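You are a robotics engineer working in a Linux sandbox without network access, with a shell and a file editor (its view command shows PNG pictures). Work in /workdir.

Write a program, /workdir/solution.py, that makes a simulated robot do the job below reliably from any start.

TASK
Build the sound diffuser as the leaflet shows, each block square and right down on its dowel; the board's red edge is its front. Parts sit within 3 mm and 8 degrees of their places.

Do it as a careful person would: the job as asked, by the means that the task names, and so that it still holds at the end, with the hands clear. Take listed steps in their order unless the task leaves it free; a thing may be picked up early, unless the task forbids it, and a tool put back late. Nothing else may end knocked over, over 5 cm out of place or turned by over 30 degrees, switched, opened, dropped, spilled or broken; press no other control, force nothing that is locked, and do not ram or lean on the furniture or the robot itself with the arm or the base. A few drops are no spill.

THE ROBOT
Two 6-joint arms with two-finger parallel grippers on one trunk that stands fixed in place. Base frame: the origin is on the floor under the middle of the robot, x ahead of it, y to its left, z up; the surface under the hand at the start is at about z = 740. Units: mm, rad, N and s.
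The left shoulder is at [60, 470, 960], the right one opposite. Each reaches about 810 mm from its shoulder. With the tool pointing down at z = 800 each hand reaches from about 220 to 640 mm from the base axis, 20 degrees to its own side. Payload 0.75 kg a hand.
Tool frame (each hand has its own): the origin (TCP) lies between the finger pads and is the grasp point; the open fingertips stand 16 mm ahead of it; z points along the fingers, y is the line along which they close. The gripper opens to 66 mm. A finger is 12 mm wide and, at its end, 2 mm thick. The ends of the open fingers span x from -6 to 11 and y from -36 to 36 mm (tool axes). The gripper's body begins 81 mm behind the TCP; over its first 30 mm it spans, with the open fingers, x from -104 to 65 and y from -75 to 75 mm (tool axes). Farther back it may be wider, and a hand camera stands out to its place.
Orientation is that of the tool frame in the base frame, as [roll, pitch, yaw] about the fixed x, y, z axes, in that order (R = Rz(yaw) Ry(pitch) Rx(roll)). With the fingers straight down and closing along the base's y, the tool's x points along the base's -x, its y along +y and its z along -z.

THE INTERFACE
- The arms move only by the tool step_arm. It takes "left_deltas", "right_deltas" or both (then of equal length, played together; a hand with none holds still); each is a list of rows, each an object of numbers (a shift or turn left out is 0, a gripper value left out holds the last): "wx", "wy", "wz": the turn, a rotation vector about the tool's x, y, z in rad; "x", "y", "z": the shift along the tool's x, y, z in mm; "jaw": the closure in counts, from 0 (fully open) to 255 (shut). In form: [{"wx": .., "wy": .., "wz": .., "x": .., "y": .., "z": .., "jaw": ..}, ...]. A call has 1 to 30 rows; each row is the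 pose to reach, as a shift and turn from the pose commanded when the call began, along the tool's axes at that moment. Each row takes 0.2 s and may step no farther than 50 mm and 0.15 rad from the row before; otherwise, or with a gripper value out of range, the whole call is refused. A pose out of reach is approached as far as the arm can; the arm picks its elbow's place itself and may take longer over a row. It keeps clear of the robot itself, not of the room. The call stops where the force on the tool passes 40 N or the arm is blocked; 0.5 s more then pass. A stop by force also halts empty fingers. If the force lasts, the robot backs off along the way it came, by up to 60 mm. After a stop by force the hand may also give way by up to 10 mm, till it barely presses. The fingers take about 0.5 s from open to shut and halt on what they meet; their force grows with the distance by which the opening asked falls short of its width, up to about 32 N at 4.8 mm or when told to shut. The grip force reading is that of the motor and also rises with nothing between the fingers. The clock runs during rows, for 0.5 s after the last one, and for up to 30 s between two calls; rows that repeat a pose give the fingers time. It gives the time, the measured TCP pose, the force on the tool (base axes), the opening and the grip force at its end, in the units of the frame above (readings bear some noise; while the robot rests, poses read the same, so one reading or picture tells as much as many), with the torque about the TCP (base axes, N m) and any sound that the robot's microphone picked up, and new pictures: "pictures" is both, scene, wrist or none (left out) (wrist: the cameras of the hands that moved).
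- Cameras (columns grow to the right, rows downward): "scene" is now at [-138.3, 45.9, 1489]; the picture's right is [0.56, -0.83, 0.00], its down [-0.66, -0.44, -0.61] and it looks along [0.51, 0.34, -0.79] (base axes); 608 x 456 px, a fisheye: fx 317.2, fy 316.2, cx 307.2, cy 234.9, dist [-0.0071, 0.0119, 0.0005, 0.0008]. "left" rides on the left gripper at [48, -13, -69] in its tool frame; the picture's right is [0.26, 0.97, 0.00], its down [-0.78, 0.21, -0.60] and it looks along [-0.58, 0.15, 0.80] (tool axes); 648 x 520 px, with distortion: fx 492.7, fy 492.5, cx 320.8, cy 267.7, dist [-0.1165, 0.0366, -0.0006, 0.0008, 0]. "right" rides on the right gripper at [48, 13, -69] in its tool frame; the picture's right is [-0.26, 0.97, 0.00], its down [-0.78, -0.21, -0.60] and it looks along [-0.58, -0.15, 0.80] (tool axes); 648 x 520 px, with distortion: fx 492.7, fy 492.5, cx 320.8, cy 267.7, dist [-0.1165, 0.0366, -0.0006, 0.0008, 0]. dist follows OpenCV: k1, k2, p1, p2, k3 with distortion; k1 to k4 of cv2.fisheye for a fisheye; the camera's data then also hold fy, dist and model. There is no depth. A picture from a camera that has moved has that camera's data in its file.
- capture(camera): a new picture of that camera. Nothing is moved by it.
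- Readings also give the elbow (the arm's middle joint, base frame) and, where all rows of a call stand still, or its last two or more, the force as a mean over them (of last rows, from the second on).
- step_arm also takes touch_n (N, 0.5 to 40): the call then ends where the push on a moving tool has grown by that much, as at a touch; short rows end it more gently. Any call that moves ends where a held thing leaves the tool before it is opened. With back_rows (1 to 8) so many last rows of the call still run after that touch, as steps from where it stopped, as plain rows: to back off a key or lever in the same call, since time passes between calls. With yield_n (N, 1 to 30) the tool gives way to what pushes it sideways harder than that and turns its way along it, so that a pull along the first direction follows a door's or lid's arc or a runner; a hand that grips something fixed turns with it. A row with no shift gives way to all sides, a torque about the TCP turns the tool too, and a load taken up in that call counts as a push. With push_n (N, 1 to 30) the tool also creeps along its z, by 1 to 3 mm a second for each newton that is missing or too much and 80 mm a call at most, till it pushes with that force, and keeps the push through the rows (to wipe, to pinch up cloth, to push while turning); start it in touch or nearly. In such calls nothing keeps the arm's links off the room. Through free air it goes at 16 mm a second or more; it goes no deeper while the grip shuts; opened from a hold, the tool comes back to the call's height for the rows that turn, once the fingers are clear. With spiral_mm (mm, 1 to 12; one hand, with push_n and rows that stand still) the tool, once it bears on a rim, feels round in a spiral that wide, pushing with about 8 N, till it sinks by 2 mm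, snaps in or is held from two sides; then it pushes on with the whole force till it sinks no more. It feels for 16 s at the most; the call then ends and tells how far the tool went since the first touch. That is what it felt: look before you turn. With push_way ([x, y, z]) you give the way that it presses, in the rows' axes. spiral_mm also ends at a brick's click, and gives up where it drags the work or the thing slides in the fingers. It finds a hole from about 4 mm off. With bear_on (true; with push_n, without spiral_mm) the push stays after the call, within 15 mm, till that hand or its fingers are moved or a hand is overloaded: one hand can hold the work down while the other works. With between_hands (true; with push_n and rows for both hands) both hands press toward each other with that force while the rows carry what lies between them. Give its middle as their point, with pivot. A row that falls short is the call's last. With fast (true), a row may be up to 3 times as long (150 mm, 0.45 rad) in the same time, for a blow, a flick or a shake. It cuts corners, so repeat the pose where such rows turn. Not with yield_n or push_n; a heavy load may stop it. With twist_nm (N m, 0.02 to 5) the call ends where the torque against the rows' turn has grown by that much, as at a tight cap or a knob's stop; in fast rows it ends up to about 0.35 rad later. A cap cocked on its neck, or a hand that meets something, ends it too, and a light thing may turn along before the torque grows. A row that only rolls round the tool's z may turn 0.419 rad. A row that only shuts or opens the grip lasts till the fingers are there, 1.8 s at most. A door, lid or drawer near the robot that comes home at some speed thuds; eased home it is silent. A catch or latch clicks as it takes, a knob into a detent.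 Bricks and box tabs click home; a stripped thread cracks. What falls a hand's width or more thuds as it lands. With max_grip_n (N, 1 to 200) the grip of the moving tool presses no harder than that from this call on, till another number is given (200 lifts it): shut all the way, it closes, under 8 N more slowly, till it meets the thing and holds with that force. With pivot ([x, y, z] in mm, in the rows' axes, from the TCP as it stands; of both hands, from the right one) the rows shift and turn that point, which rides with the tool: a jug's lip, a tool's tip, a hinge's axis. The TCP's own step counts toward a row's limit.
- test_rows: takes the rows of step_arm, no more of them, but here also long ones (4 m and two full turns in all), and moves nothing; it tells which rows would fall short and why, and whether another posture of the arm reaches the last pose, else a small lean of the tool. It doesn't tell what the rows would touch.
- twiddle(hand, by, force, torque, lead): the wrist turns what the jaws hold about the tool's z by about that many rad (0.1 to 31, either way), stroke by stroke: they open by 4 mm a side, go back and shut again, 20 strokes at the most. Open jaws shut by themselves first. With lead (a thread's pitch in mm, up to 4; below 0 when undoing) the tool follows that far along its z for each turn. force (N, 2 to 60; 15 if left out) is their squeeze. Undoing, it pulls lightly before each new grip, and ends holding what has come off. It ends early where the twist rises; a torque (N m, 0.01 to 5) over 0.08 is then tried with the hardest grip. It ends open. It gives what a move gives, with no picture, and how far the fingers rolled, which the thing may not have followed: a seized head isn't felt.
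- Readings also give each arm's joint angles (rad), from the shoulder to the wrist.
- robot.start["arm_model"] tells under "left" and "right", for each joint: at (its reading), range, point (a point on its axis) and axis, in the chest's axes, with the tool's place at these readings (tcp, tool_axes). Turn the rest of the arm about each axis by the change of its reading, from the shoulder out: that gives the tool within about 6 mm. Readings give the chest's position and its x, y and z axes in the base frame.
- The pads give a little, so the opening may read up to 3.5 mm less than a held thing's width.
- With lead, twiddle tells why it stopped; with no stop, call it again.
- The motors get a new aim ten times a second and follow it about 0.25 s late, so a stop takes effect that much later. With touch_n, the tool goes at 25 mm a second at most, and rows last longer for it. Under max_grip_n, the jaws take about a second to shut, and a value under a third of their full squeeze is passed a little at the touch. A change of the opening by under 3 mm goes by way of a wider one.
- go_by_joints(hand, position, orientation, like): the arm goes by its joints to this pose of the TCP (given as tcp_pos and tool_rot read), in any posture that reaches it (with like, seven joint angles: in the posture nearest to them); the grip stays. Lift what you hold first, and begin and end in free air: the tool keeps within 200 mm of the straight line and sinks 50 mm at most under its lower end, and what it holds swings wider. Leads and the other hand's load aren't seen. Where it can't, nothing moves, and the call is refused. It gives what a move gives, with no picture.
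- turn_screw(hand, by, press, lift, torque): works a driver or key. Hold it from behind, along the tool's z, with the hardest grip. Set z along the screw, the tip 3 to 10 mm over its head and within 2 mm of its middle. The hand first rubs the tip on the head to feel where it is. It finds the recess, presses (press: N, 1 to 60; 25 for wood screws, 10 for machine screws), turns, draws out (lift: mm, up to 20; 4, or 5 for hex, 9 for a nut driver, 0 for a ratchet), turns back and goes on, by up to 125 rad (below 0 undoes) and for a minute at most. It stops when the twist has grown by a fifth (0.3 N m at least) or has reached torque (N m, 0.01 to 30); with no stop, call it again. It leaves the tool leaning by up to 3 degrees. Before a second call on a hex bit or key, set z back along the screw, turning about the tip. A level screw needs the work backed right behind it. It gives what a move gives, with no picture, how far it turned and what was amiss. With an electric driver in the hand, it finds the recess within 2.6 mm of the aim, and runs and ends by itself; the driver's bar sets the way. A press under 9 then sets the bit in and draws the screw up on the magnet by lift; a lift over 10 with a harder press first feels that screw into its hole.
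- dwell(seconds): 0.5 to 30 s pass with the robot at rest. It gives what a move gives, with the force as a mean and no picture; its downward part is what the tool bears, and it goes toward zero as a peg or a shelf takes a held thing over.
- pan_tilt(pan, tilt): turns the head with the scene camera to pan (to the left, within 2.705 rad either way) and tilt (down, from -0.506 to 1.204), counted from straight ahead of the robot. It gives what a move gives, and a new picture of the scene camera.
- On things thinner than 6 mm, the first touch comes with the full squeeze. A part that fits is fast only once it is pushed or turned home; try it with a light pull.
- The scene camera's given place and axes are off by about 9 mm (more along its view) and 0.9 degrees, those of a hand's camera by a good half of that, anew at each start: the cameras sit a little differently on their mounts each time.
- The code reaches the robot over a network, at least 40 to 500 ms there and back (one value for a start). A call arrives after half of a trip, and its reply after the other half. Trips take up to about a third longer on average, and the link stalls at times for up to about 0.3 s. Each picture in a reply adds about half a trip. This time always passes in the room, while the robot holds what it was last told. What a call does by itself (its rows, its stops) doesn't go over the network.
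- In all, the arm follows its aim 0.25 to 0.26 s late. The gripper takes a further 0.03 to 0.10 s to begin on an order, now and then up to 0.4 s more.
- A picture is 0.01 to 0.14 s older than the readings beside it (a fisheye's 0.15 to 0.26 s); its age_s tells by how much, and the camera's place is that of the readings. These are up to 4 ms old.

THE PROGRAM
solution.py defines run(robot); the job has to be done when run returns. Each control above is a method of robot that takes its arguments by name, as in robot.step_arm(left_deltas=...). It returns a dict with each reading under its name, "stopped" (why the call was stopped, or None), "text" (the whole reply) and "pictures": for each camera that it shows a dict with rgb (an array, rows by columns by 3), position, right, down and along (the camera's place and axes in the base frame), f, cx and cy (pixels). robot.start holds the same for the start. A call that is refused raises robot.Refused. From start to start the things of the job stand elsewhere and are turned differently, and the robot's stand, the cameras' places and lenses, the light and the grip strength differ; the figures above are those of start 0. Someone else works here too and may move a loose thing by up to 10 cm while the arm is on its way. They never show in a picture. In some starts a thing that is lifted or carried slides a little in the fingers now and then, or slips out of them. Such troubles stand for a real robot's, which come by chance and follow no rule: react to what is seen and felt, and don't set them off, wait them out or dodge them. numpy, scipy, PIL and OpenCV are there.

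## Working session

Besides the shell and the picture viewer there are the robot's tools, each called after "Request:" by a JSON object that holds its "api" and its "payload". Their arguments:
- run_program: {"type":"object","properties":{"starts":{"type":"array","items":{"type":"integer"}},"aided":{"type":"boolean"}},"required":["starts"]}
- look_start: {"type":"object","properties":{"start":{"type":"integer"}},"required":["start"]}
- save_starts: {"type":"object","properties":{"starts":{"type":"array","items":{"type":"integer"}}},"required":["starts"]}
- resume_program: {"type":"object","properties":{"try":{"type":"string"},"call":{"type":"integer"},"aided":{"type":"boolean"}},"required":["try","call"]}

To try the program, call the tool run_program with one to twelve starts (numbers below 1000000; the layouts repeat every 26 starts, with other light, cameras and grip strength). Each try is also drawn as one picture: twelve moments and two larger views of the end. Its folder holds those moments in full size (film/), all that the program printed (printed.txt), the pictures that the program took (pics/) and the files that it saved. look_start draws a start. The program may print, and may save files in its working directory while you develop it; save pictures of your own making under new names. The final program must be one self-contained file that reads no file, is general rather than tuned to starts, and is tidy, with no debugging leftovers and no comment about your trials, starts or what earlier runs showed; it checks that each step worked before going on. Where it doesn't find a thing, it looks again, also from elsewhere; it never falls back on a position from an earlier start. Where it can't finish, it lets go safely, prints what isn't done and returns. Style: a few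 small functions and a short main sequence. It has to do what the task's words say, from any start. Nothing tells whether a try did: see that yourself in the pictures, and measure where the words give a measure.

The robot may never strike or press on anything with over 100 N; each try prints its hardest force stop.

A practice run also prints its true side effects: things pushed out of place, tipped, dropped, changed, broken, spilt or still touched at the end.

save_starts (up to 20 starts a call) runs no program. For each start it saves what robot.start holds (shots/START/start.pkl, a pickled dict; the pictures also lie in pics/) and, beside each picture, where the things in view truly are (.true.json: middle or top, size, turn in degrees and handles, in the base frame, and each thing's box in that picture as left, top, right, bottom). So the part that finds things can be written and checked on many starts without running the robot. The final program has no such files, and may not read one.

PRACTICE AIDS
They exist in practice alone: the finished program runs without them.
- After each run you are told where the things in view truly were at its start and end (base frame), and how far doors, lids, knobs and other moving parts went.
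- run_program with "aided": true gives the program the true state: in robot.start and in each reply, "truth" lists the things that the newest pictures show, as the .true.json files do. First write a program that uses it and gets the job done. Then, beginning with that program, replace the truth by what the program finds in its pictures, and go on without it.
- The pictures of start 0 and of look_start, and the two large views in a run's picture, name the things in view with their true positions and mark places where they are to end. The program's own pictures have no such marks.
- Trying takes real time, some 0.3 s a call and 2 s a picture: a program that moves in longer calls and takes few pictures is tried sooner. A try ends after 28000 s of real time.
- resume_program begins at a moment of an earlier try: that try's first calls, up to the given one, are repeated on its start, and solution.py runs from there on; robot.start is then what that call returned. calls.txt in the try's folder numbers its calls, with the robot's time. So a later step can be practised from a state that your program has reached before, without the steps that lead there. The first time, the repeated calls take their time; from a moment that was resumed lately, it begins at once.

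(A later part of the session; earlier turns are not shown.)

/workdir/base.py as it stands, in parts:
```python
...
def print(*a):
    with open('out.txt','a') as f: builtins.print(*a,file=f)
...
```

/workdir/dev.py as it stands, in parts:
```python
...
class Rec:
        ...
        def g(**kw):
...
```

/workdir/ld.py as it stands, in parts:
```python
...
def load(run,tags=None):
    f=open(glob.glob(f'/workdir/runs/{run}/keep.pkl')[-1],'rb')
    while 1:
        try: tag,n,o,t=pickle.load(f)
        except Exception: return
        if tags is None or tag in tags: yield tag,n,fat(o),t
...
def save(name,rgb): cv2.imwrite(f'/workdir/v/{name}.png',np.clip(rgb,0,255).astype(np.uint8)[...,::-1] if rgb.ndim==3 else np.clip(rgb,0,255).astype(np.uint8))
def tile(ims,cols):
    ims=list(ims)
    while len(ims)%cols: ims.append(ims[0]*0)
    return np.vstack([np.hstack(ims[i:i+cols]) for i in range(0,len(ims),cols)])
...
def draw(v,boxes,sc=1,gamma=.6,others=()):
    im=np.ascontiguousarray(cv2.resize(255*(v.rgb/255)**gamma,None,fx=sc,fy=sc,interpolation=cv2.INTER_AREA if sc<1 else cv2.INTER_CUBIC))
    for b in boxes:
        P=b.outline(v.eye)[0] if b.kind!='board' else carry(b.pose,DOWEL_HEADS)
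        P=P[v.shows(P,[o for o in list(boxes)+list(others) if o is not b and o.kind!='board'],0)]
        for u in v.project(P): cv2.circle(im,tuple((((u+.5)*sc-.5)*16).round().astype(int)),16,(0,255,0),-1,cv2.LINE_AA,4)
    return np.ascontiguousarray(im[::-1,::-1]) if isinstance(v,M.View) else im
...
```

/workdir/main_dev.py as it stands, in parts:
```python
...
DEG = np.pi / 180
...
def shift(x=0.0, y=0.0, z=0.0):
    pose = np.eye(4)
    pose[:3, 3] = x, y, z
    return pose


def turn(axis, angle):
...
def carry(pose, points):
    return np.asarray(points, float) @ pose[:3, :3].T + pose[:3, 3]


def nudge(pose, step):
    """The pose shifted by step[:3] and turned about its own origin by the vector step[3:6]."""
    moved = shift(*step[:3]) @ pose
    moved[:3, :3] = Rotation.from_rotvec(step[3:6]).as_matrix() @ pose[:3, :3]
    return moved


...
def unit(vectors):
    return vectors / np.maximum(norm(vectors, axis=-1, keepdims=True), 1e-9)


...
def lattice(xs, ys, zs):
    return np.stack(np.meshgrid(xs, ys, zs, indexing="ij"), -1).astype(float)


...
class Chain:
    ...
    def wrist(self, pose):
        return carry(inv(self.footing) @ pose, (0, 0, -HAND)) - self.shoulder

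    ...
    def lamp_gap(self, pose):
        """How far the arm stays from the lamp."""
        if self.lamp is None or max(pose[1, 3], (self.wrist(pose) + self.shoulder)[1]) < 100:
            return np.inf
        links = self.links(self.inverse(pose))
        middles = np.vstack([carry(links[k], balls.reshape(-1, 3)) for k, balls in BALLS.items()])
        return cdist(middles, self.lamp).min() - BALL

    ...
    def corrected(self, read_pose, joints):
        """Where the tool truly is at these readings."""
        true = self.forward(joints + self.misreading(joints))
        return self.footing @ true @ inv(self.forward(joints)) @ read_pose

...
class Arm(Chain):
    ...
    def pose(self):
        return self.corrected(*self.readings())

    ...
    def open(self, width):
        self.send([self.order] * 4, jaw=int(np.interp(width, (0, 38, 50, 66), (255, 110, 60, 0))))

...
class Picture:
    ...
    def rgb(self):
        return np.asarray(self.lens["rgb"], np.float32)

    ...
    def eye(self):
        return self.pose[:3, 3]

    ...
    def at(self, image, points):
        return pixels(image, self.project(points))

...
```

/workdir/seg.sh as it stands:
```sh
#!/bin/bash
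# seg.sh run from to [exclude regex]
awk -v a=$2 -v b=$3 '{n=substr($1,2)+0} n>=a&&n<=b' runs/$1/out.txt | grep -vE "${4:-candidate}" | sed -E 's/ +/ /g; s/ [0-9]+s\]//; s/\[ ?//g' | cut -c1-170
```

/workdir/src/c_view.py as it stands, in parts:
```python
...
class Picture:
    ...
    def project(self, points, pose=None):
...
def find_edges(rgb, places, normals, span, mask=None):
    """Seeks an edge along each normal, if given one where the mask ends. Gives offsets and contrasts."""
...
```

```bash
cd /workdir
sort -k3 -n mem2.txt | grep Mem | tail -1; sed -n 8p mem2.txt; ./seg.sh 019_start120 160 400 | cut -c1-200 | head -50; python3 rep.py 019_start115 019_start128 | sed -E 's/REPLY step_arm \[.{20}//g; s/TROUBLE the (left|right) arm stopped: stopped[^)]*\)[^;]*;[a-z ]*//g'
```

```text
Mem:            3984        2218        1605          13         395        1766
5.8:153 6.5:153 5.9:153 5.8:153 0.4:16 0.4:15 0.5:15 0.4:15 0.3:15 0.4:15 0.0:4 0.0:4 
165 calibrated 22 45 16 0.46 0.71 0.51 0.64 0.47 0.54] 0.07 0.2 0.1 -0.8 1.1 -1.1 0.1 -0.3 -0.1 0.4 0.3 0.2 0.9 -0. -0.3 -0.3 0.5 0.1 0.1 0.6 -0. 0.4 0.1 -1.1 0.1 1.5 0.6
165 lamp 249. 399. 1292.] 0.41729322
165 found 15
165 MOVE cream left (array(316., -18., 753.]), 12, 2.1, 60.0), (array(537., 87., 770.]), 12, 3.7, 52.0)] True
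169 pre 1.0 -0.22 0.11 0. ]
174 hover 1.0 0.43 0.27 0.63 -0.08] 68
175 settle 2.51 -1.42 4.82] -0.34 -0.15 0.21]
176 settle -0.89 1.01 1.23] 0.07 0.01 -0.4 ]
177 settle -0.85 0.41 -1.45] 0.23 -0.06 0.15]
178 down -1.61 1.03 -2.52]
182 load 0.98 37.1 -2.58 -2.57 -0.19] 1
185 DROP 215.0, -287.2, 1002.0]
185 TROUBLE the right arm stopped: practice drop
263 TROUBLE the left arm stopped: no reach
264 TROUBLE it found no way there; nothing moved
265 TROUBLE it found no way there; nothing moved
266 TROUBLE it found no way there; nothing moved
267 TROUBLE it found no way there; nothing moved
268 TROUBLE it found no way there; nothing moved
269 MOVE cream left unload (array(320., 18., 752.]), 12, 2.8, 0)]
270 Traceback (most recent call last):
270 real 697 cpu 57
019_start115 br30(@177 load0.79) C36(@207 sway1 bmove3) C6(@248 sway1) C6(@287 [303 713s] TROUBLE a cream block slipped out [304 714s] left hand): the held thing left the tool; the commanded pose is now the measured one [] [304 714s] [435 1062s] STOCK 13 2 [('cream', array([585., 189., 772.]), array([-0.01, -0.03,  1.  ]))]) cl6(@444 board0.72 down[0.71, -0.09, 4.12] [459 1147s] left hand): the held thing left the tool; the commanded pose is now the measured one [] [459 1147s] [567 1434s] (left hand): the force on the tool passed its limit at 40 N (the readings are from after the stop); th [567 1434s] [] [569 1437s] REPLY go_by_joints [] stopped (left hand): the arm was blocked (forearm on something outside); the commanded pose is now the measured one  [569 1437s] [570 1438s] left hand): the arm was blocked (forearm on something outside); the commanded pose is now the measured [698 1781s] STOCK 13 2 [('cream', array([563., 188., 778.]), array([-0.4 ,  0.08,  0.91]))]) cl6 C0(@736 sway2) C0(@774 load0.71 sway3) O30(@812 [824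 2063s] DROP [450.9, -56.5, 816.9] [956 2422s] STOCK 11 4 []) O30(@960 load0.58 board0.65 seated0.63 slide0[17 -1 29] slide1[11  3  1] yaw4.4 [980 2503s] left hand): the held thing left the tool; the commanded pose is now the measured one [] [980 2503s] [1110 2843s] STOCK 11 4 [('orange', array([572.,  94., 790.]), array([0.1 , 0.45, 0.89]))]) ol6 O24(@1153 board0.7 seated0.0 yaw4.4 [1169 2981s] DROP [218.9, -282.9, 1002.8] [1300 3337s] STOCK 10 4 []) ol24(@1304 slide0[ 0 10 -3]) O24(@1318 moved3) or6 O18(@1388 sway2) ol24(@1436 board0.69 yaw5.2 yaw11.1 [1442 3668s] TROUBLE a block has been moved [1575 4028s] STOCK 10 5 [('cream', array([535., 114., 772.]), array([-0.01,  0.  ,  1.  ]))]) cl6 C6(@1614 down[-0.1, -0.63, 3.75] bmove3) ol24(@1659 yaw5.0 [1665 4248s] TROUBLE a block has been moved [1794 4586s] STOCK 9 6 []) ol24 O0 T30(@1874 slide1[1 1 0] sway14) T18 T18(@1958 slide2[ 2 -1  2] sway0) T6(@2003 slide1[1 5 1] slide2[2 0 2]) B18(@2051 load0.7 [2065 5124s] DROP [217.1, -283.7, 1002.1] [2182 5436s] TROUBLE the left arm stopped: no reach [2183 5437s] TROUBLE it found no way there; nothing moved [2184 5438s] TROUBLE it found no way there; nothing moved [2185 5439s] TROUBLE it found no way there; nothing moved [2186 5440s] TROUBLE it found no way there; nothing moved [2187 5441s] TROUBLE it found no way there; nothing moved) bl18 [2189 5447s] real 3378 cpu 405
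019_start128 bl36(@177 load0.56 slide0[-3 -4  1]) C36 C6 C0(@284 slide2[0 2 1] sway1) C0(@326 load0.75 slide1[0 2 1]) O24(@362 board0.62 [367 819s] TROUBLE a block has been moved [499 1173s] STOCK 11 4 []) O24(@504 down[1.52, -0.69, 5.17] slide0[-1 -3  0] sway2) or0 O18(@587 board0.5 seated0.0 [606 1418s] DROP [222.2, -272.4, 1000.0] [738 1770s] STOCK 9 5 []) ol18 O18(@756 board0.58 seated0.0 [772 1849s] DROP [221.0, -270.5, 1000.7] [903 2197s] STOCK 9 5 []) ol19(@907 slide0[-3  7 -4]) O18(@923 moved3 sway0 settle9) tl6 O0(@1001 moved4 slide1[0 2 0]) T30(@1040 board0.56 [1054 2506s] DROP [220.1, -270.3, 1001.7] [1055 2514s] (left hand): the held thing left the tool; the commanded pose is now the measured one [] [1055 2514s] [1189 2861s] STOCK 7 7 []) T30(@1193 sway1 settle15) T18 T18(@1285 board0.57 [1327 3138s] TROUBLE no block for the next dowel can be reached [1457 3486s] STOCK 4 10 [] [1457 3486s] TROUBLE no block for the next dowel can be reached [1585 3844s] STOCK 4 10 [] [1585 3844s] TROUBLE no block for the next dowel can be reached [1711 4196s] STOCK 4 10 [] [1711 4196s] TROUBLE no block for the next dowel can be reached [1841 4558s] STOCK 4 10 [] [1841 4558s] TROUBLE no block for the next dowel can be reached [1969 4914s] STOCK 4 10 [] [1969 4914s] TROUBLE no block for the next dowel can be reached [2097 5264s] STOCK 4 10 [] [2097 5264s] TROUBLE no block for the next dowel can be reached) [2101 5300s] real 3250 cpu 385
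```

```bash
cd /workdir && ./seg.sh 019_start115 283 306 | cut -c1-130; echo ...; ./seg.sh 019_start115 435 462 | cut -c1-130; echo ...;  ./seg.sh 019_start115 956 982| cut -c1-130; cat > t2.py <<'EOF'
import pickle,sys,numpy as np
np.set_printoptions(suppress=True,linewidth=220,precision=2)
L=pickle.load(open(f'runs/{sys.argv[1]}/rec.pkl','rb')); a=sys.argv[2]
t0,t1=float(sys.argv[3]),float(sys.argv[4])
for i,(k,kw,r) in enumerate(L):
    if t0<=r.get('time',-1)<=t1: print(i+1,r['time'],k,[(x[0],len(v)) for x,v in kw.items() if 'deltas' in x],r[a+'_tcp_pos'],np.delete(r[a+'_joint angles'],2),r[a+'_width'],r[a+'_finger_force'],r[a+'_ft_force'],[l[:230] for l in r['text'].split('\n') if 'reach' in l or 'sound' in l or 'stop' in l])
EOF
python3 t2.py 019_start120 left 660 680; python3 t2.py 019_start115 left 700 715;  python3 t2.py 019_start115 left 1424 1440
```

```text
283 board 0.94 -0.67 0.35 -0. -0.31] 405
283 seated 1.0 0.4 0.09 -0.08 0.61] 36 cream
283 MOVE cream left (array(372., -3., 753.]), 6, 2.5, 60.0), (array(585., 189., 771.]), 6, 3.4, 52.0)] True
287 pre 1.0 -0.23 -0.15 0. ]
292 hover 1.0 0.01 0.72 0.44 0.04] 73
293 settle 0.62 0.36 3.12] -0.43 -0.23 -0.16]
294 settle 1.04 -0.03 -1.01] 0.23 0.02 0.01]
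295 down 0.43 0.49 -0.48]
299 load 0.99 37.3 0.38 -2.05 0.11] 1
303 TROUBLE a cream block slipped out
304 REPLY step_arm ] stopped in row 1 (left hand): the held thing left the tool; the commanded pose is now the measured one ]
304 TROUBLE the left arm stopped: stopped in row 1 (left hand): the held thing left the tool; the commanded pose is now the measur
...
435 board 0.76 -0.22 -0.32 0. 0.05] 6272
435 seated 0.99 0.7 0.05 -0.14 1.01] 126 cream
435 seated 0.98 0.4 0.21 -0.08 1.17] 120 cream
435 tumbled cream 583.11 184.81 782. ] 1.0, 0.84, 1.0, 1.0, 1.0, 1.0, 1.0, 1.0]
435 STOCK 13 2 ('cream', array(585., 189., 772.]), array(-0.01, -0.03, 1. ]))]
435 MOVE cream left (array(585., 189., 772.]), 7, 3.3, 52.0), (array(356., -66., 752.]), 6, 1.7, 60.0)] False
444 pre 1.0 0.26 -0.1 -0. ]
450 hover 1.0 -0.34 0.47 -0.22 0.26] 65
451 settle 0.27 0.22 2.42] -0.15 -0.16 0.21]
452 down 0.71 -0.09 4.12]
457 load 1.0 37.4 0.44 -1.22 0.67] 1
459 REPLY step_arm ] stopped in row 9 (left hand): the held thing left the tool; the commanded pose is now the measured one ]
459 TROUBLE the left arm stopped: stopped in row 9 (left hand): the held thing left the tool; the commanded pose is now the measur
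...
956 board 0.77 0.18 0.23 0. -0.03] 6216
956 seated 0.97 0.7 -0.08 0.04 0.34] 74 cream
956 seated 0.97 0.3 -0.03 0.27 1.25] 116 cream
956 seated 0.95 0.9 0.07 -0.2 1.27] 120 cream
956 seated 0.87 0.0 0.02 0.01 1.41] 122 cream
956 STOCK 11 4 ]
956 MOVE orange left (array(458., -54., 765.]), 30, 3.3, 60.0), (array(574., 72., 783.]), 30, 5.1, 60.0)] True
960 pre 0.95 -0.16 -0.16 -0. ]
965 hover 1.0 0.29 0.42 0.3 -0.08] 49
966 settle 0.7 0.24 3.41] -0.36 0.01 0.18]
967 settle -0.61 -0.18 0.68] -0.05 0.08 -0.04]
968 down -0.63 -0.28 -0.06]
972 load 0.58 36.9 16.91 -1.16 28.6 ] 14
976 load 0.82 36.9 11.21 2.51 0.64] 2
976 board 1.0 0.21 0.23 0. -0.04] 35
977 settle -0.11 -0.24 2.23] -0.21 -0.15 -0.1 ]
978 settle 1.67 1.02 0.06] 0.2 -0. 0.18]
979 settle -0.91 -0.71 0.95] -0.31 0.09 0.15]
980 REPLY step_arm ] stopped in row 7 (left hand): the held thing left the tool; the commanded pose is now the measured one ]
980 TROUBLE the left arm stopped: stopped in row 7 (left hand): the held thing left the tool; the commanded pose is now the measur
259 663.9 step_arm [('r', 17)] [360.1, 110.0, 997.9] [0.74 0.68 0.82 0.34 2.   0.49] 37.1 32.8 [-4.8, 4.1, -2.4] []
260 667.4 step_arm [('l', 17)] [350.6, 106.4, 996.1] [ 0.94  0.81  0.6  -0.14  2.19 -0.57] 37.1 33.0 [-7.5, 9.4, -3.5] ['left hand out of reach, approached as far as the arm can: row 14 (row 14: joint 5 at its end (1 is at the shoulder); short by 5.0 mm and 0.105 rad)']
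261 668.2 step_arm [('l', 4)] [350.1, 107.0, 996.7] [ 0.94  0.81  0.6  -0.14  2.2  -0.57] 37.1 32.5 [-0.4, -0.2, 0.5] ['left hand out of reach, approached as far as the arm can: row 1 (row 1: joint 5 at its end (1 is at the shoulder); short by 17.0 mm and 0.0 rad)']
262 669.1 step_arm [('l', 4)] [349.6, 107.2, 995.9] [ 0.95  0.81  0.61 -0.14  2.2  -0.58] 37.1 33.2 [-0.1, 1.1, -0.3] ['left hand out of reach, approached as far as the arm can: row 1 (row 1: joint 5 at its end (1 is at the shoulder); short by 18.0 mm and 0.0 rad)']
263 670.1 step_arm [('l', 4)] [349.3, 107.9, 996.3] [ 0.95  0.81  0.61 -0.14  2.2  -0.58] 37.1 32.3 [3.1, -4.7, 0.3] ['left hand out of reach, approached as far as the arm can: row 1 (row 1: joint 5 at its end (1 is at the shoulder); short by 16.0 mm and 0.0 rad)']
264 671.0 step_arm [('l', 4)] [349.1, 107.6, 993.7] [ 0.95  0.81  0.62 -0.14  2.19 -0.58] 37.1 32.7 [7.3, -10.9, 2.1] ['left hand out of reach, approached as far as the arm can: row 1 (row 1: joint 5 at its end (1 is at the shoulder); short by 16.0 mm and 0.0 rad)']
265 671.9 step_arm [('l', 4)] [348.9, 108.0, 994.0] [ 0.95  0.81  0.62 -0.14  2.2  -0.58] 37.1 32.7 [6.6, -10.3, 1.1] ['left hand out of reach, approached as far as the arm can: row 1 (row 1: joint 5 at its end (1 is at the shoulder); short by 17.0 mm and 0.0 rad)']
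266 672.8 step_arm [('l', 4)] [347.7, 109.6, 996.6] [ 0.95  0.79  0.62 -0.14  2.2  -0.58] 37.1 32.7 [9.4, -11.7, 2.5] ['left hand out of reach, approached as far as the arm can: row 1 (row 1: joint 5 at its end (1 is at the shoulder); short by 17.0 mm and 0.0 rad)']
267 677.5 step_arm [('r', 17)] [347.1, 110.1, 997.7] [ 0.95  0.79  0.63 -0.14  2.2  -0.58] 37.1 32.7 [6.7, -8.6, 1.3] []
297 700.5 step_arm [('l', 4)] [371.3, -1.5, 787.0] [ 1.03  1.02  0.82 -0.11  1.35  2.01] 37.3 21.1 [1.7, -2.5, -3.4] []
298 701.6 dwell [] [371.3, -1.8, 787.5] [ 1.03  1.02  0.82 -0.11  1.36  2.01] 37.3 21.3 [1.3, -2.1, -3.1] []
300 705.9 step_arm [('r', 17)] [371.6, -2.5, 789.5] [ 1.03  1.02  0.82 -0.11  1.36  2.01] 37.3 20.9 [1.6, -3.0, -3.0] []
301 711.5 step_arm [('l', 25)] [586.0, 186.9, 813.1] [ 0.52  1.    0.77 -0.07  1.28  0.46] 11.7 0.0 [1.7, -1.1, 1.2] []
302 712.7 dwell [] [585.9, 187.1, 812.6] [ 0.52  1.    0.77 -0.07  1.28  0.46] 0.0 17.1 [0.4, -1.0, 2.5] []
304 713.7 step_arm [('l', 30)] [586.3, 187.0, 814.9] [ 0.52  1.    0.76 -0.07  1.29  0.46] 0.0 16.3 [-7.8, 4.5, 0.1] ['stopped in row 1 (left hand): the held thing left the tool; the commanded pose is now the measured one']
562 1424.0 step_arm [('l', 30)] [379.4, 429.9, 975.5] [ 0.08 -0.19  2.08  0.08  1.08  0.28] 65.7 0.1 [8.1, -6.0, 2.4] []
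563 1426.0 step_arm [('l', 7)] [401.2, 431.4, 1007.5] [-0.17 -0.25  2.14  0.61  0.99 -0.2 ] 65.7 0.1 [6.3, -4.4, -1.3] []
564 1427.1 dwell [] [401.0, 431.5, 1007.5] [-0.17 -0.25  2.14  0.61  0.99 -0.2 ] 65.7 0.0 [6.2, -4.0, -1.4] []
566 1431.3 step_arm [('r', 17)] [400.7, 431.7, 1007.5] [-0.17 -0.25  2.14  0.61  0.99 -0.2 ] 65.7 0.0 [5.5, -3.5, -1.9] []
567 1434.2 step_arm [('l', 30)] [375.7, 436.0, 974.3] [ 0.14 -0.18  2.07 -0.05  1.11  0.49] 65.7 0.0 [1.0, 0.6, 0.4] ['stops so far: 1, the hardest at 40 N', 'stopped in row 10 (left hand): the force on the tool passed its limit at 40 N (the readings are from after the stop); the commanded pose is now the measured one']
568 1435.6 step_arm [('l', 4)] [373.9, 436.5, 999.5] [ 0.13 -0.19  1.99 -0.04  1.23  0.48] 65.7 0.1 [0.7, -1.1, 0.5] ['stops so far: 2, the hardest at 40 N', 'stopped in row 4 (left hand): the arm was blocked; the commanded pose is now the measured one']
569 1436.9 go_by_joints [] [366.7, 439.6, 994.9] [ 0.26 -0.16  1.99 -0.26  1.3   0.69] 65.7 0.1 [1.3, -1.5, 1.4] ['stops so far: 3, the hardest at 40 N', 'stopped (left hand): the arm was blocked (forearm on something outside); the commanded pose is now the measured one']
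570 1438.1 step_arm [('l', 4)] [355.7, 443.4, 996.2] [ 0.25 -0.14  1.97 -0.24  1.39  0.66] 65.7 0.2 [-4.7, 1.1, -8.3] ['stops so far: 4, the hardest at 40 N', 'stopped in row 3 (left hand): the arm was blocked (forearm on something outside); the commanded pose is now the measured one']
571 1439.3 go_by_joints [] [355.0, 444.0, 1008.9] [ 0.46 -0.08  1.97 -0.58  1.53  0.93] 65.7 0.1 [-2.6, 3.0, -0.6] ['stops so far: 4, the hardest at 40 N']
```

```bash
cd /workdir && cat > t3.py <<'EOF'
import pickle,sys,glob,numpy as np,itertools
for d in sorted(glob.glob('runs/01[789]*')):
    L=[x for x in pickle.load(open(d+'/rec.pkl','rb')) if 'left_width' in x[2]]
    out=[]
    for a in ('left','right'):
        held=lambda x:35<x[2][a+'_width']<42 and x[2][a+'_finger_force']>5
        G=[list(g) for k,g in itertools.groupby(L,held) if k]
        out.append(' '.join(f"{np.median([x[2][a+'_finger_force'] for x in g]):.0f}"+(f"/{g[-1][2]['time']-g[0][2]['time']:.0f}s" if '115' in d else '') for g in G[:30 if '115' in d else 3]))
    print(d[5:],' | '.join(out))
EOF
python3 t3.py; python3 t2.py 019_start115 left 1135 1149; python3 t2.py 019_start115 left 2470 2505 | cut -c1-150;  python3 t2.py 019_start128 left 2495 2520 | cut -c1-190; for r in runs/01[89]*; do echo -n "${r:5} "; awk '/MOVE/{k=0} /lower/{k=9} /  load/{k++; if(k==2) print}' $r/out.txt | sed -E 's/.*load [0-9.]+ [0-9.]+ \[(.*)\].*/\1/' | awk '{d=sqrt($1*$1+$2*$2); if(d>1.5) printf "%.0f ",d} END{print "of",NR}'; done
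```

```text
017_start10 33 33 33 | 33 33 33
017_start12 23 23 23 | 
017_start3 32 32 32 | 
017_start5 31 31 31 | 31 31
018_start104 23 23 23 | 23 23 23
018_start105 33 33 33 | 33 33 33
018_start106 21 21 21 | 21 21 21
018_start107 33 33 33 | 33 33
018_start108 33 33 33 | 33 33 33
018_start116 33 33 33 | 33 33 33
019_start115 21/32s 21/30s 21/7s 21/7s 21/19s 21/26s 21/28s 21/0s 21/21s 21/22s 21/396s 21/26s 21/40s 21/20s 21/29s 21/22s 21/28s 21/36s 21/31s 21/36s 21/36s 21/326s | 21/21s 21/20s
019_start119 29 29 29 | 29 29
019_start120 33 | 
019_start123 24 25 25 | 25
019_start126 33 33 33 | 
019_start128 33 33 33 | 33
019_start129 33 33 | 
452 1135.5 step_arm [('l', 3)] [585.3, 187.1, 790.0] [ 0.52  1.02  0.81 -0.09  1.22  0.36] 52.9 0.0 [2.0, -1.0, 2.6] []
453 1136.5 step_arm [('l', 2)] [585.2, 186.8, 784.8] [ 0.52  1.03  0.81 -0.09  1.21  0.36] 52.9 0.0 [0.8, -0.4, 2.4] []
454 1138.1 step_arm [('l', 4)] [585.2, 186.8, 784.3] [ 0.52  1.03  0.81 -0.09  1.21  0.36] 37.4 20.8 [-3.5, 2.0, 4.2] []
455 1139.3 step_arm [('l', 3)] [582.8, 188.5, 806.5] [ 0.52  1.    0.79 -0.09  1.27  0.35] 37.4 21.2 [1.1, -0.1, -4.4] []
456 1140.4 dwell [] [583.2, 188.1, 807.5] [ 0.52  1.    0.79 -0.09  1.27  0.35] 37.4 21.0 [2.3, 0.1, -3.4] []
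458 1144.7 step_arm [('r', 17)] [583.8, 187.4, 809.6] [ 0.52  1.    0.79 -0.09  1.27  0.35] 37.4 21.0 [2.9, -1.6, -2.1] []
459 1147.2 step_arm [('l', 30)] [576.9, 171.7, 896.5] [ 0.55  0.94  0.6  -0.08  1.5   0.31] 0.0 16.5 [-5.6, 4.1, -1.5] ['stopped in row 9 (left hand): the held thing left the tool; the commanded pose is now the measured one']
460 1148.6 step_arm [('l', 4)] [576.4, 172.5, 952.4] [ 0.55  1.02  0.27 -0.08  1.75  0.3 ] 0.0 16.6 [-4.3, 2.9, -1.0] []
960 2471.5 step_arm [('l', 19)] [451.5, -55.5, 826.8] [ 1.05  1.07  0.67 -0.47  1.1   1.04] 59.9 0.1 [0.4, -1.6, 2.0] ['stops so far: 4, the hardest a
961 2472.6 dwell [] [451.3, -55.4, 826.3] [ 1.05  1.07  0.67 -0.47  1.1   1.04] 59.9 0.1 [0.3, -0.9, 1.4] ['stops so far: 4, the hardest at 40 N']
963 2475.0 step_arm [('l', 7)] [452.3, -55.0, 820.4] [ 1.05  1.08  0.68 -0.47  1.08  1.05] 59.9 0.0 [0.8, -0.8, 1.8] ['stops so far: 4, the hardest at
964 2477.0 step_arm [('l', 7)] [451.0, -55.5, 817.7] [ 1.05  1.09  0.68 -0.47  1.08  1.05] 59.9 0.1 [0.9, -2.8, 1.1] ['stops so far: 4, the hardest at
965 2478.4 step_arm [('l', 4)] [450.9, -55.8, 790.0] [ 1.05  1.13  0.68 -0.48  1.04  1.07] 59.9 0.0 [-0.9, 1.4, 1.7] ['stops so far: 4, the hardest at
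966 2480.0 step_arm [('l', 4)] [451.0, -55.8, 788.4] [ 1.05  1.14  0.67 -0.49  1.05  1.07] 37.1 21.1 [-2.3, 3.9, 3.6] ['stops so far: 4, the hardest a
967 2481.6 step_arm [('l', 5)] [450.7, -54.2, 808.7] [ 1.05  1.11  0.66 -0.48  1.09  1.04] 37.1 20.7 [-0.1, -0.2, -3.6] ['stops so far: 4, the hardest
968 2482.7 dwell [] [450.7, -54.5, 809.8] [ 1.06  1.11  0.66 -0.48  1.09  1.04] 36.9 20.9 [1.4, 0.2, -3.0] ['stops so far: 4, the hardest at 40 N']
970 2487.7 step_arm [('r', 17)] [450.9, -55.5, 812.8] [ 1.06  1.1   0.66 -0.48  1.09  1.04] 36.9 20.0 [1.8, -2.4, -3.5] ['stops so far: 4, the hardest
971 2493.2 step_arm [('l', 24)] [553.8, 68.8, 855.2] [ 0.89  0.81  1.34 -1.38  0.71  1.82] 36.9 20.4 [-1.9, 0.8, 1.5] ['stops so far: 4, the hardest a
972 2494.3 dwell [] [553.7, 68.8, 854.8] [ 0.89  0.81  1.34 -1.38  0.71  1.82] 36.9 21.3 [-0.4, 0.8, 1.6] ['stops so far: 4, the hardest at 40 N']
974 2497.0 step_arm [('l', 7)] [556.3, 69.0, 857.6] [ 0.88  0.81  1.34 -1.41  0.71  1.85] 36.9 20.9 [0.6, -0.3, 1.7] ['stops so far: 4, the hardest at
975 2499.1 step_arm [('l', 7)] [558.3, 69.7, 855.5] [ 0.88  0.82  1.33 -1.4   0.71  1.83] 36.9 20.7 [1.2, -1.6, 1.5] ['stops so far: 4, the hardest at
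976 2501.1 step_arm [('l', 7)] [555.8, 68.6, 856.4] [ 0.88  0.82  1.33 -1.4   0.71  1.85] 36.9 20.9 [-0.1, -1.2, 0.8] ['stops so far: 4, the hardest a
977 2503.3 step_arm [('l', 7)] [557.1, 68.3, 856.1] [ 0.88  0.82  1.33 -1.4   0.71  1.85] 0.0 15.8 [-1.7, 2.3, 0.6] ['stops so far: 4, the hardest at 
978 2504.7 step_arm [('l', 4)] [555.6, 70.6, 886.1] [ 0.88  0.76  1.32 -1.29  0.73  1.7 ] 0.0 15.2 [0.3, -0.2, -3.7] ['stops so far: 4, the hardest at
1037 2496.9 step_arm [('l', 21)] [337.6, 50.5, 851.0] [ 1.2   0.59  1.54 -0.69  1.01  1.77] 59.9 0.1 [0.7, -0.8, 2.1] []
1038 2498.0 dwell [] [337.5, 50.7, 850.6] [ 1.2   0.59  1.54 -0.69  1.01  1.77] 59.9 0.0 [0.1, -1.0, 2.1] []
1040 2500.1 step_arm [('l', 6)] [338.0, 51.6, 845.8] [ 1.2   0.59  1.55 -0.7   1.    1.77] 59.9 0.0 [0.6, -1.1, 2.4] []
1041 2501.5 step_arm [('l', 4)] [336.1, 51.4, 817.3] [ 1.2   0.65  1.56 -0.72  0.95  1.81] 59.9 0.1 [-0.3, 1.1, 1.5] []
1042 2503.1 step_arm [('l', 4)] [336.7, 50.9, 817.5] [ 1.2   0.65  1.56 -0.73  0.95  1.81] 37.0 33.3 [0.4, 1.8, 6.0] []
1043 2504.7 step_arm [('l', 5)] [335.6, 53.7, 840.5] [ 1.2   0.6   1.56 -0.7   0.99  1.77] 37.0 33.5 [0.8, 0.6, -4.7] []
1044 2505.8 dwell [] [335.9, 53.4, 841.3] [ 1.2   0.6   1.56 -0.7   0.99  1.77] 37.0 33.0 [0.1, -1.5, -3.9] []
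1046 2514.1 step_arm [('l', 20)] [310.3, 162.0, 981.6] [ 1.07  0.11  1.75 -0.4   1.25  1.02] 0.0 25.2 [-2.5, 4.9, -0.5] ['stopped in row 13 (left hand): the held thing left the tool; the com
1047 2515.5 step_arm [('l', 4)] [307.7, 157.7, 1017.8] [ 1.09  0.11  1.63 -0.39  1.4   0.97] 0.0 24.8 [0.9, -0.5, -4.0] []
1048 2516.3 go_by_joints [] [307.3, 158.8, 1022.8] [ 1.09  0.11  1.61 -0.39  1.42  0.96] 0.0 24.8 [-0.6, 2.8, -3.1] []
018_start104 of 21
018_start105 2 of 21
018_start106 2 of 23
018_start107 4 6 of 20
018_start108 2 of 20
018_start116 of 21
019_start115 11 2 5 of 19
019_start119 of 13
019_start120 of 0
019_start123 6 of 8
019_start126 of 5
019_start128 2 3 of 13
019_start129 of 1
```

```bash
cd /workdir && cat > t4.py <<'EOF'
from ld import *
ims=[]
for tag,n,o,t in load('019_start115',('load','hover')):
    if n in (299,457,965,972,976,824,821,822,823): 
        v,b=o[0],o[1]; v.clear=v.frame; ims.append(draw(v,[b],.6)); 
        tr=min(t['things'] if isinstance(t,dict) else t,key=lambda x:norm(np.array(x['centre'])-b.middle)); print(tag,n,b.middle,b.pose[:3,2],{k:tr[k] for k in tr if k not in('box','boxes')})
save('a',tile(ims,3))
EOF
python3 t4.py
```

```text
load 299 [371.22  -3.15 774.41] [ 0.   -0.01  1.  ] {'name': 'short cream block', 'centre': [369.0, -4.0, 774.0], 'size': [38.0, 38.0, 25.0], 'yaw': -34.0, 'tilt': 0, 'foot_top_z': [761.0, 787.0]}
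load 457 [582.44 190.47 794.3 ] [ 0.01 -0.03  1.  ] {'name': 'short cream block', 'centre': [580.0, 189.0, 794.0], 'size': [38.0, 38.0, 25.0], 'yaw': -100.0, 'tilt': 1, 'foot_top_z': [781.0, 807.0]}
hover 965 [457.76 -54.03 765.3 ] [-0. -0.  1.] {'name': 'orange block', 'centre': [454.0, -55.0, 765.0], 'size': [38.0, 38.0, 50.0], 'yaw': -98.0, 'tilt': 0, 'foot_top_z': [740.0, 790.0]}
load 972 [453.6  -51.95 774.55] [ 0.48 -0.08  0.88] {'name': 'orange block', 'centre': [454.0, -54.0, 766.0], 'size': [38.0, 38.0, 50.0], 'yaw': -99.0, 'tilt': 2, 'foot_top_z': [740.0, 791.0]}
load 976 [570.68  72.66 813.31] [ 0.01 -0.01  1.  ] {'name': 'orange block', 'centre': [567.0, 71.0, 813.0], 'size': [38.0, 38.0, 50.0], 'yaw': -92.0, 'tilt': 1, 'foot_top_z': [788.0, 838.0]}
```

View /workdir/v/a.png

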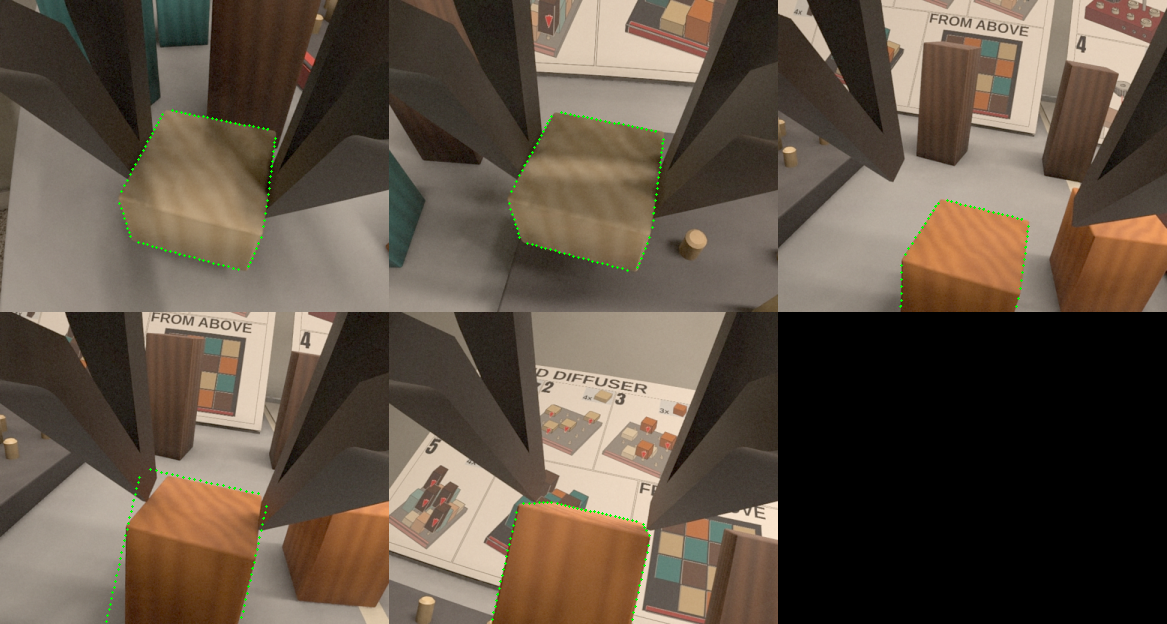

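```bash
cd /workdir && grep -h " lamp" runs/019*/out.txt | paste - - | sed -E 's/ +/ /g'; cat > t4.py <<'EOF'
from ld import *
L=[x for x in pickle.load(open('runs/019_start115/rec.pkl','rb'))]
arm=next(load('019_start115',('state',)))[2][0][0]
print(arm.errors[6:12]/DEG, arm.lamp[:48].mean(0),arm.lamp_margin)
for i in range(556,571):
    r=L[i][2]
    if 'left_tcp_pos' not in r or L[i][0]=='dwell': continue
    p=shift(*r['left_tcp_pos']); p[:3,:3]=Rotation.from_euler('xyz',r['left_tool_rot']).as_matrix(); P=arm.corrected(p,np.delete(r['left_joint angles'],2))
    print(i+1,P[:3,3],arm.wrist(P)+arm.shoulder,round(arm.lamp_gap(P),1))
    if i==565:
        for row in L[566][1]['left_deltas'][:12]:
            Q=P@nudge(np.eye(4),[row[k] for k in ('x','y','z','wx','wy','wz')]); print('    ',Q[:3,3],arm.wrist(Q)+arm.shoulder,round(arm.lamp_gap(Q),1))
ims=[]
for run in ['019_start115','018_start116','018_start107','019_start119']:
    v,l0=next(load(run,('lamp',)))[2]; l=next(load(run,('state',)))[2][0][0].lamp; im=np.ascontiguousarray(255*(v.rgb/255)**.6)
    for P,c in ((l0[:48],(255,0,0)),(l[:48],(0,255,0)),(l[240:],(0,255,0))):
        for u in v.project(P): cv2.circle(im,tuple(u.astype(int).tolist()),1,c,-1)
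    ims.append(im[::-1,::-1])
save('a',tile(ims,2))
EOF
python3 t4.py
```

```text
[3 5s] lamp [ 302. 411. 1310.] 0.3841835	[169 405s] lamp [ 305. 405. 1298.] 0.46989608
[3 4s] lamp [ 257. 417. 1289.] 0.4850156	[171 405s] lamp [ 249. 399. 1293.] 0.42322493
[3 5s] lamp [ 257. 409. 1312.] 0.49340042	[165 390s] lamp [ 249. 399. 1292.] 0.41729322
[3 5s] lamp [ 293. 419. 1318.] 0.42168334	[171 422s] lamp [ 304. 409. 1299.] 0.4156419
[3 5s] lamp [ 266. 415. 1304.] 0.4931318	[169 437s] lamp [ 255. 399. 1293.] 0.45564428
[3 5s] lamp [ 305. 414. 1307.] 0.50183004	[169 396s] lamp [ 296. 408. 1305.] 0.42096472
[3 5s] lamp [ 302. 419. 1292.] 0.5052282	[170 396s] lamp [ 296. 407. 1297.] 0.412949
[-0.38  0.55 -0.17  0.92  0.16  0.45] [ 305.  405. 1302.] 25.0
557 [596.53 263.92 988.07] [ 558.67  325.1  1171.23] 26.1
558 [571.07 315.17 980.46] [ 560.68  282.56 1174.63] 37.5
561 [571.25 314.56 980.55] [ 560.87  281.95 1174.72] 37.5
562 [382.05 429.75 978.14] [ 349.45  447.79 1172.28] -13.0
563 [ 404.8   432.65 1011.76] [ 326.83  517.16 1172.55] 29.0
566 [ 404.3   432.97 1011.76] [ 326.17  517.31 1172.56] 29.3
     [ 404.3   432.97 1011.76] [ 326.17  517.31 1172.56] 29.3
     [ 404.3   432.97 1011.76] [ 326.17  517.31 1172.56] 29.3
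     [ 404.3   432.97 1011.76] [ 326.17  517.31 1172.56] 29.3
     [395.93 428.16 998.66] [ 334.26  501.56 1171.48] 19.1
     [388.82 426.23 987.7 ] [ 341.36  484.95 1170.33] 7.9
     [383.57 426.64 979.16] [ 347.39  467.54 1169.1 ] -3.7
     [380.62 428.71 973.25] [ 352.29  449.41 1167.79] -12.0
     [380.27 431.68 970.16] [ 355.97  430.62 1166.41] -13.4
     [382.65 434.72 970.  ] [ 358.38  411.27 1164.95] -6.7
     [387.72 436.99 972.85] [ 359.45  391.44 1163.42] 3.8
     [395.23 437.65 978.7 ] [ 359.14  371.22 1161.82] 6.3
     [404.78 435.92 987.49] [ 357.39  350.72 1160.15] 11.1
567 [378.04 435.69 976.56] [ 350.51  431.91 1172.37] -9.8
568 [ 376.18  436.07 1001.87] [ 353.66  432.65 1198.31] -9.6
569 [368.38 438.97 996.49] [ 353.96  393.7  1188.73] -7.0
570 [357.39 442.63 997.75] [ 360.26  395.83 1190.19] -10.8
571 [ 355.69  443.47 1009.31] [ 349.09  327.01 1170.17] 19.4
```

View /workdir/v/a.png

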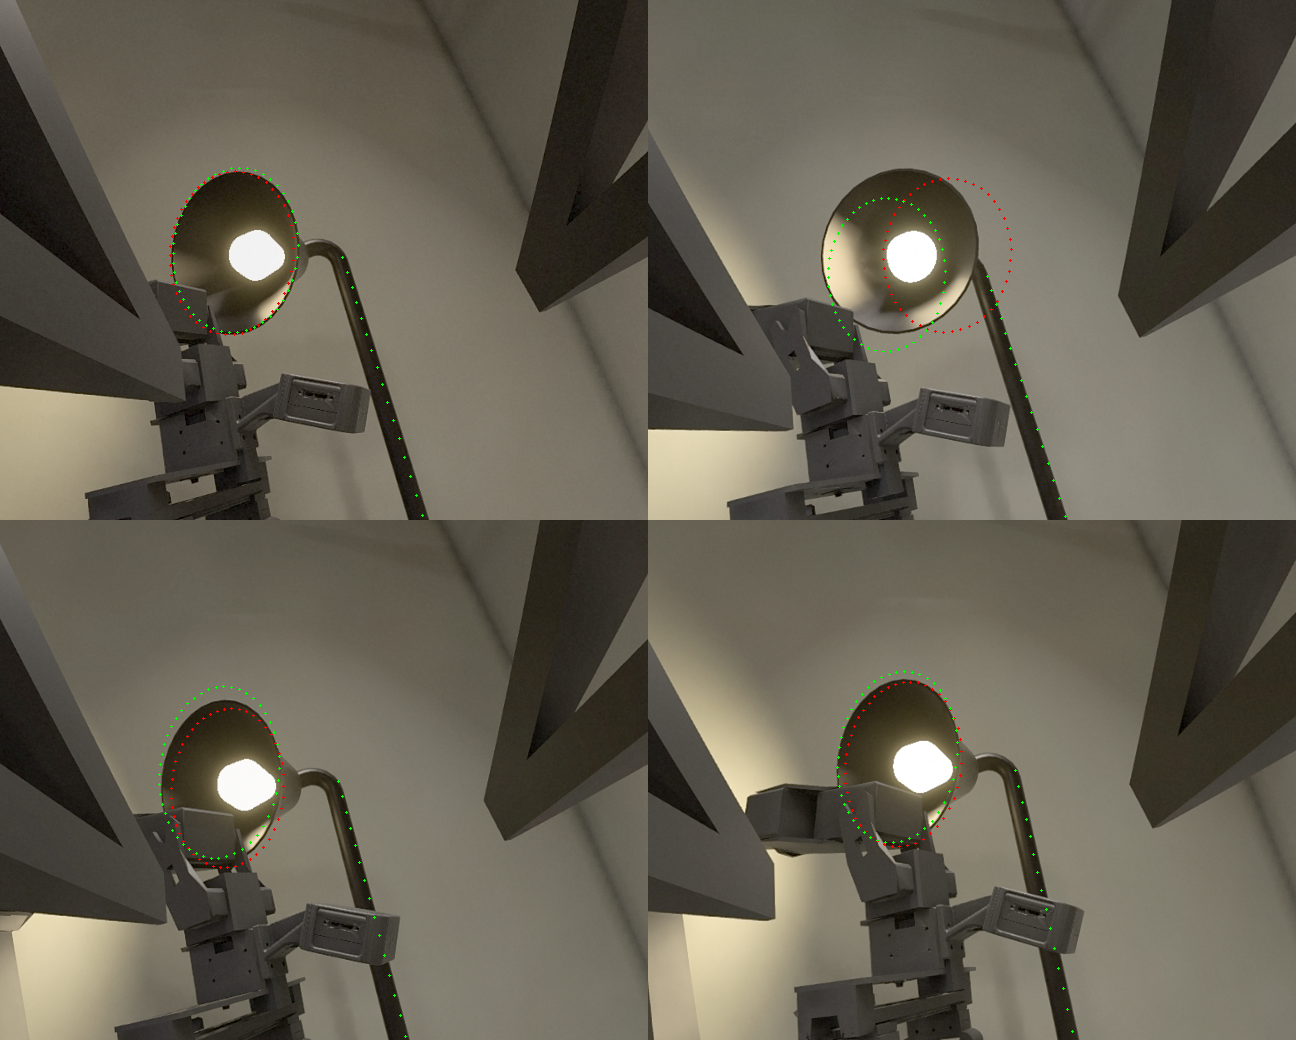

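```bash
cd /workdir && cat > t4.py <<'EOF'
from ld import *
from scipy.optimize import minimize
angles = np.arange(0, 360, 5) * DEG
ring=np.c_[0*angles,84*np.cos(angles),84*np.sin(angles)]
def rim(p): return carry(shift(*p[:3])@turn('z',p[3]*DEG)@turn('y',p[4]*DEG),ring)
ims=[]
for d in sorted(glob.glob('runs/01[89]*')):
    run=d[5:]; v,l0=next(load(run,('lamp',)))[2]
    G=lambda s:np.sqrt(ndimage.gaussian_gradient_magnitude(np.log(v.rgb[..., 2] + 10), s))
    sl=G(2); best=(0,)
    for h in range(26,52,4):
        pl=lattice(np.arange(200,420,3),np.arange(340,480,3),[1292,1296,1300,1304]).reshape(-1,1,3)
        sc=v.at(sl,pl+rim([0,0,0,h,-7.5])).mean(1)
        if sc.max()>best[0]: best=(sc.max(),np.r_[pl[sc.argmax(),0],h,-7.5])
    p=best[1]
    for span in (6,3,2):
        U=v.project(rim(p)); N=unit(np.roll(U,1,0)-np.roll(U,-1,0))[:,::-1]*[-1,1]; o,c=find_edges(v.rgb,U,N,span); g=c>.1
        f=least_squares(lambda q:np.r_[(((v.project(rim(q))-U)*N).sum(1)-o)[g],(q[4]+7.5)*1],p,loss='cauchy',f_scale=.5); p=f.x
    print(run,best[0].round(2),best[1][:4],p,np.median(abs(f.fun)).round(2),g.sum(),l0[:48].mean(0)[:2]-p[:2])
    if run[-3:] in('116','107'):
        im=np.ascontiguousarray(255*(v.rgb/255)**.6)
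        for u in v.project(rim(p)): cv2.circle(im,tuple(u.astype(int).tolist()),1,(0,255,0),-1)
        ims.append(im[::-1,::-1][100:400,100:450])
save('a',tile(ims,2))
EOF
python3 t4.py
```

```text
018_start104 0.4 [ 302.  406. 1296.   38.] [ 304.41  413.16 1300.07   38.94   -7.81] 0.13 70 [25.59  2.84]
018_start105 0.36 [ 302.  406. 1296.   38.] [ 303.63  411.13 1299.27   38.78   -7.51] 0.15 62 [  3.37 -16.13]
018_start106 0.39 [ 251.  412. 1304.   38.] [ 251.55  413.19 1304.17   39.56   -8.06] 0.11 59 [-9.55 -3.19]
018_start107 0.4 [ 254.  406. 1296.   38.] [ 253.47  405.13 1295.73   37.97   -7.17] 0.12 62 [ 9.53 25.87]
018_start108 0.39 [ 302.  415. 1304.   38.] [ 301.94  414.84 1304.2    39.06   -6.46] 0.18 65 [-3.94 -4.84]
018_start116 0.43 [ 326.  379. 1300.   50.] [ 325.26  380.48 1301.42   50.98   -7.45] 0.4 71 [57.74 29.52]
019_start115 0.41 [ 305.  409. 1300.   38.] [ 306.07  410.86 1300.99   38.82   -7.86] 0.12 64 [-4.07  0.14]
019_start119 0.39 [ 251.  409. 1300.   38.] [ 250.07  404.82 1296.56   38.45   -7.38] 0.1 61 [ 6.93 12.18]
019_start120 0.38 [ 251.  406. 1296.   38.] [ 251.4   409.58 1299.29   38.65   -7.63] 0.12 65 [ 5.6  -0.58]
019_start123 0.38 [ 305.  412. 1300.   38.] [ 304.62  414.63 1301.24   38.81   -8.14] 0.09 61 [-11.62   4.37]
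019_start126 0.4 [ 257.  415. 1304.   38.] [ 257.9   416.64 1303.64   39.45   -7.57] 0.23 70 [ 8.1  -1.64]
019_start128 0.37 [ 296.  406. 1304.   38.] [ 296.44  408.48 1304.73   38.76   -7.53] 0.18 67 [8.56 5.52]
019_start129 0.37 [ 296.  412. 1300.   38.] [ 297.02  414.22 1300.68   39.49   -8.04] 0.11 62 [4.98 4.78]
```

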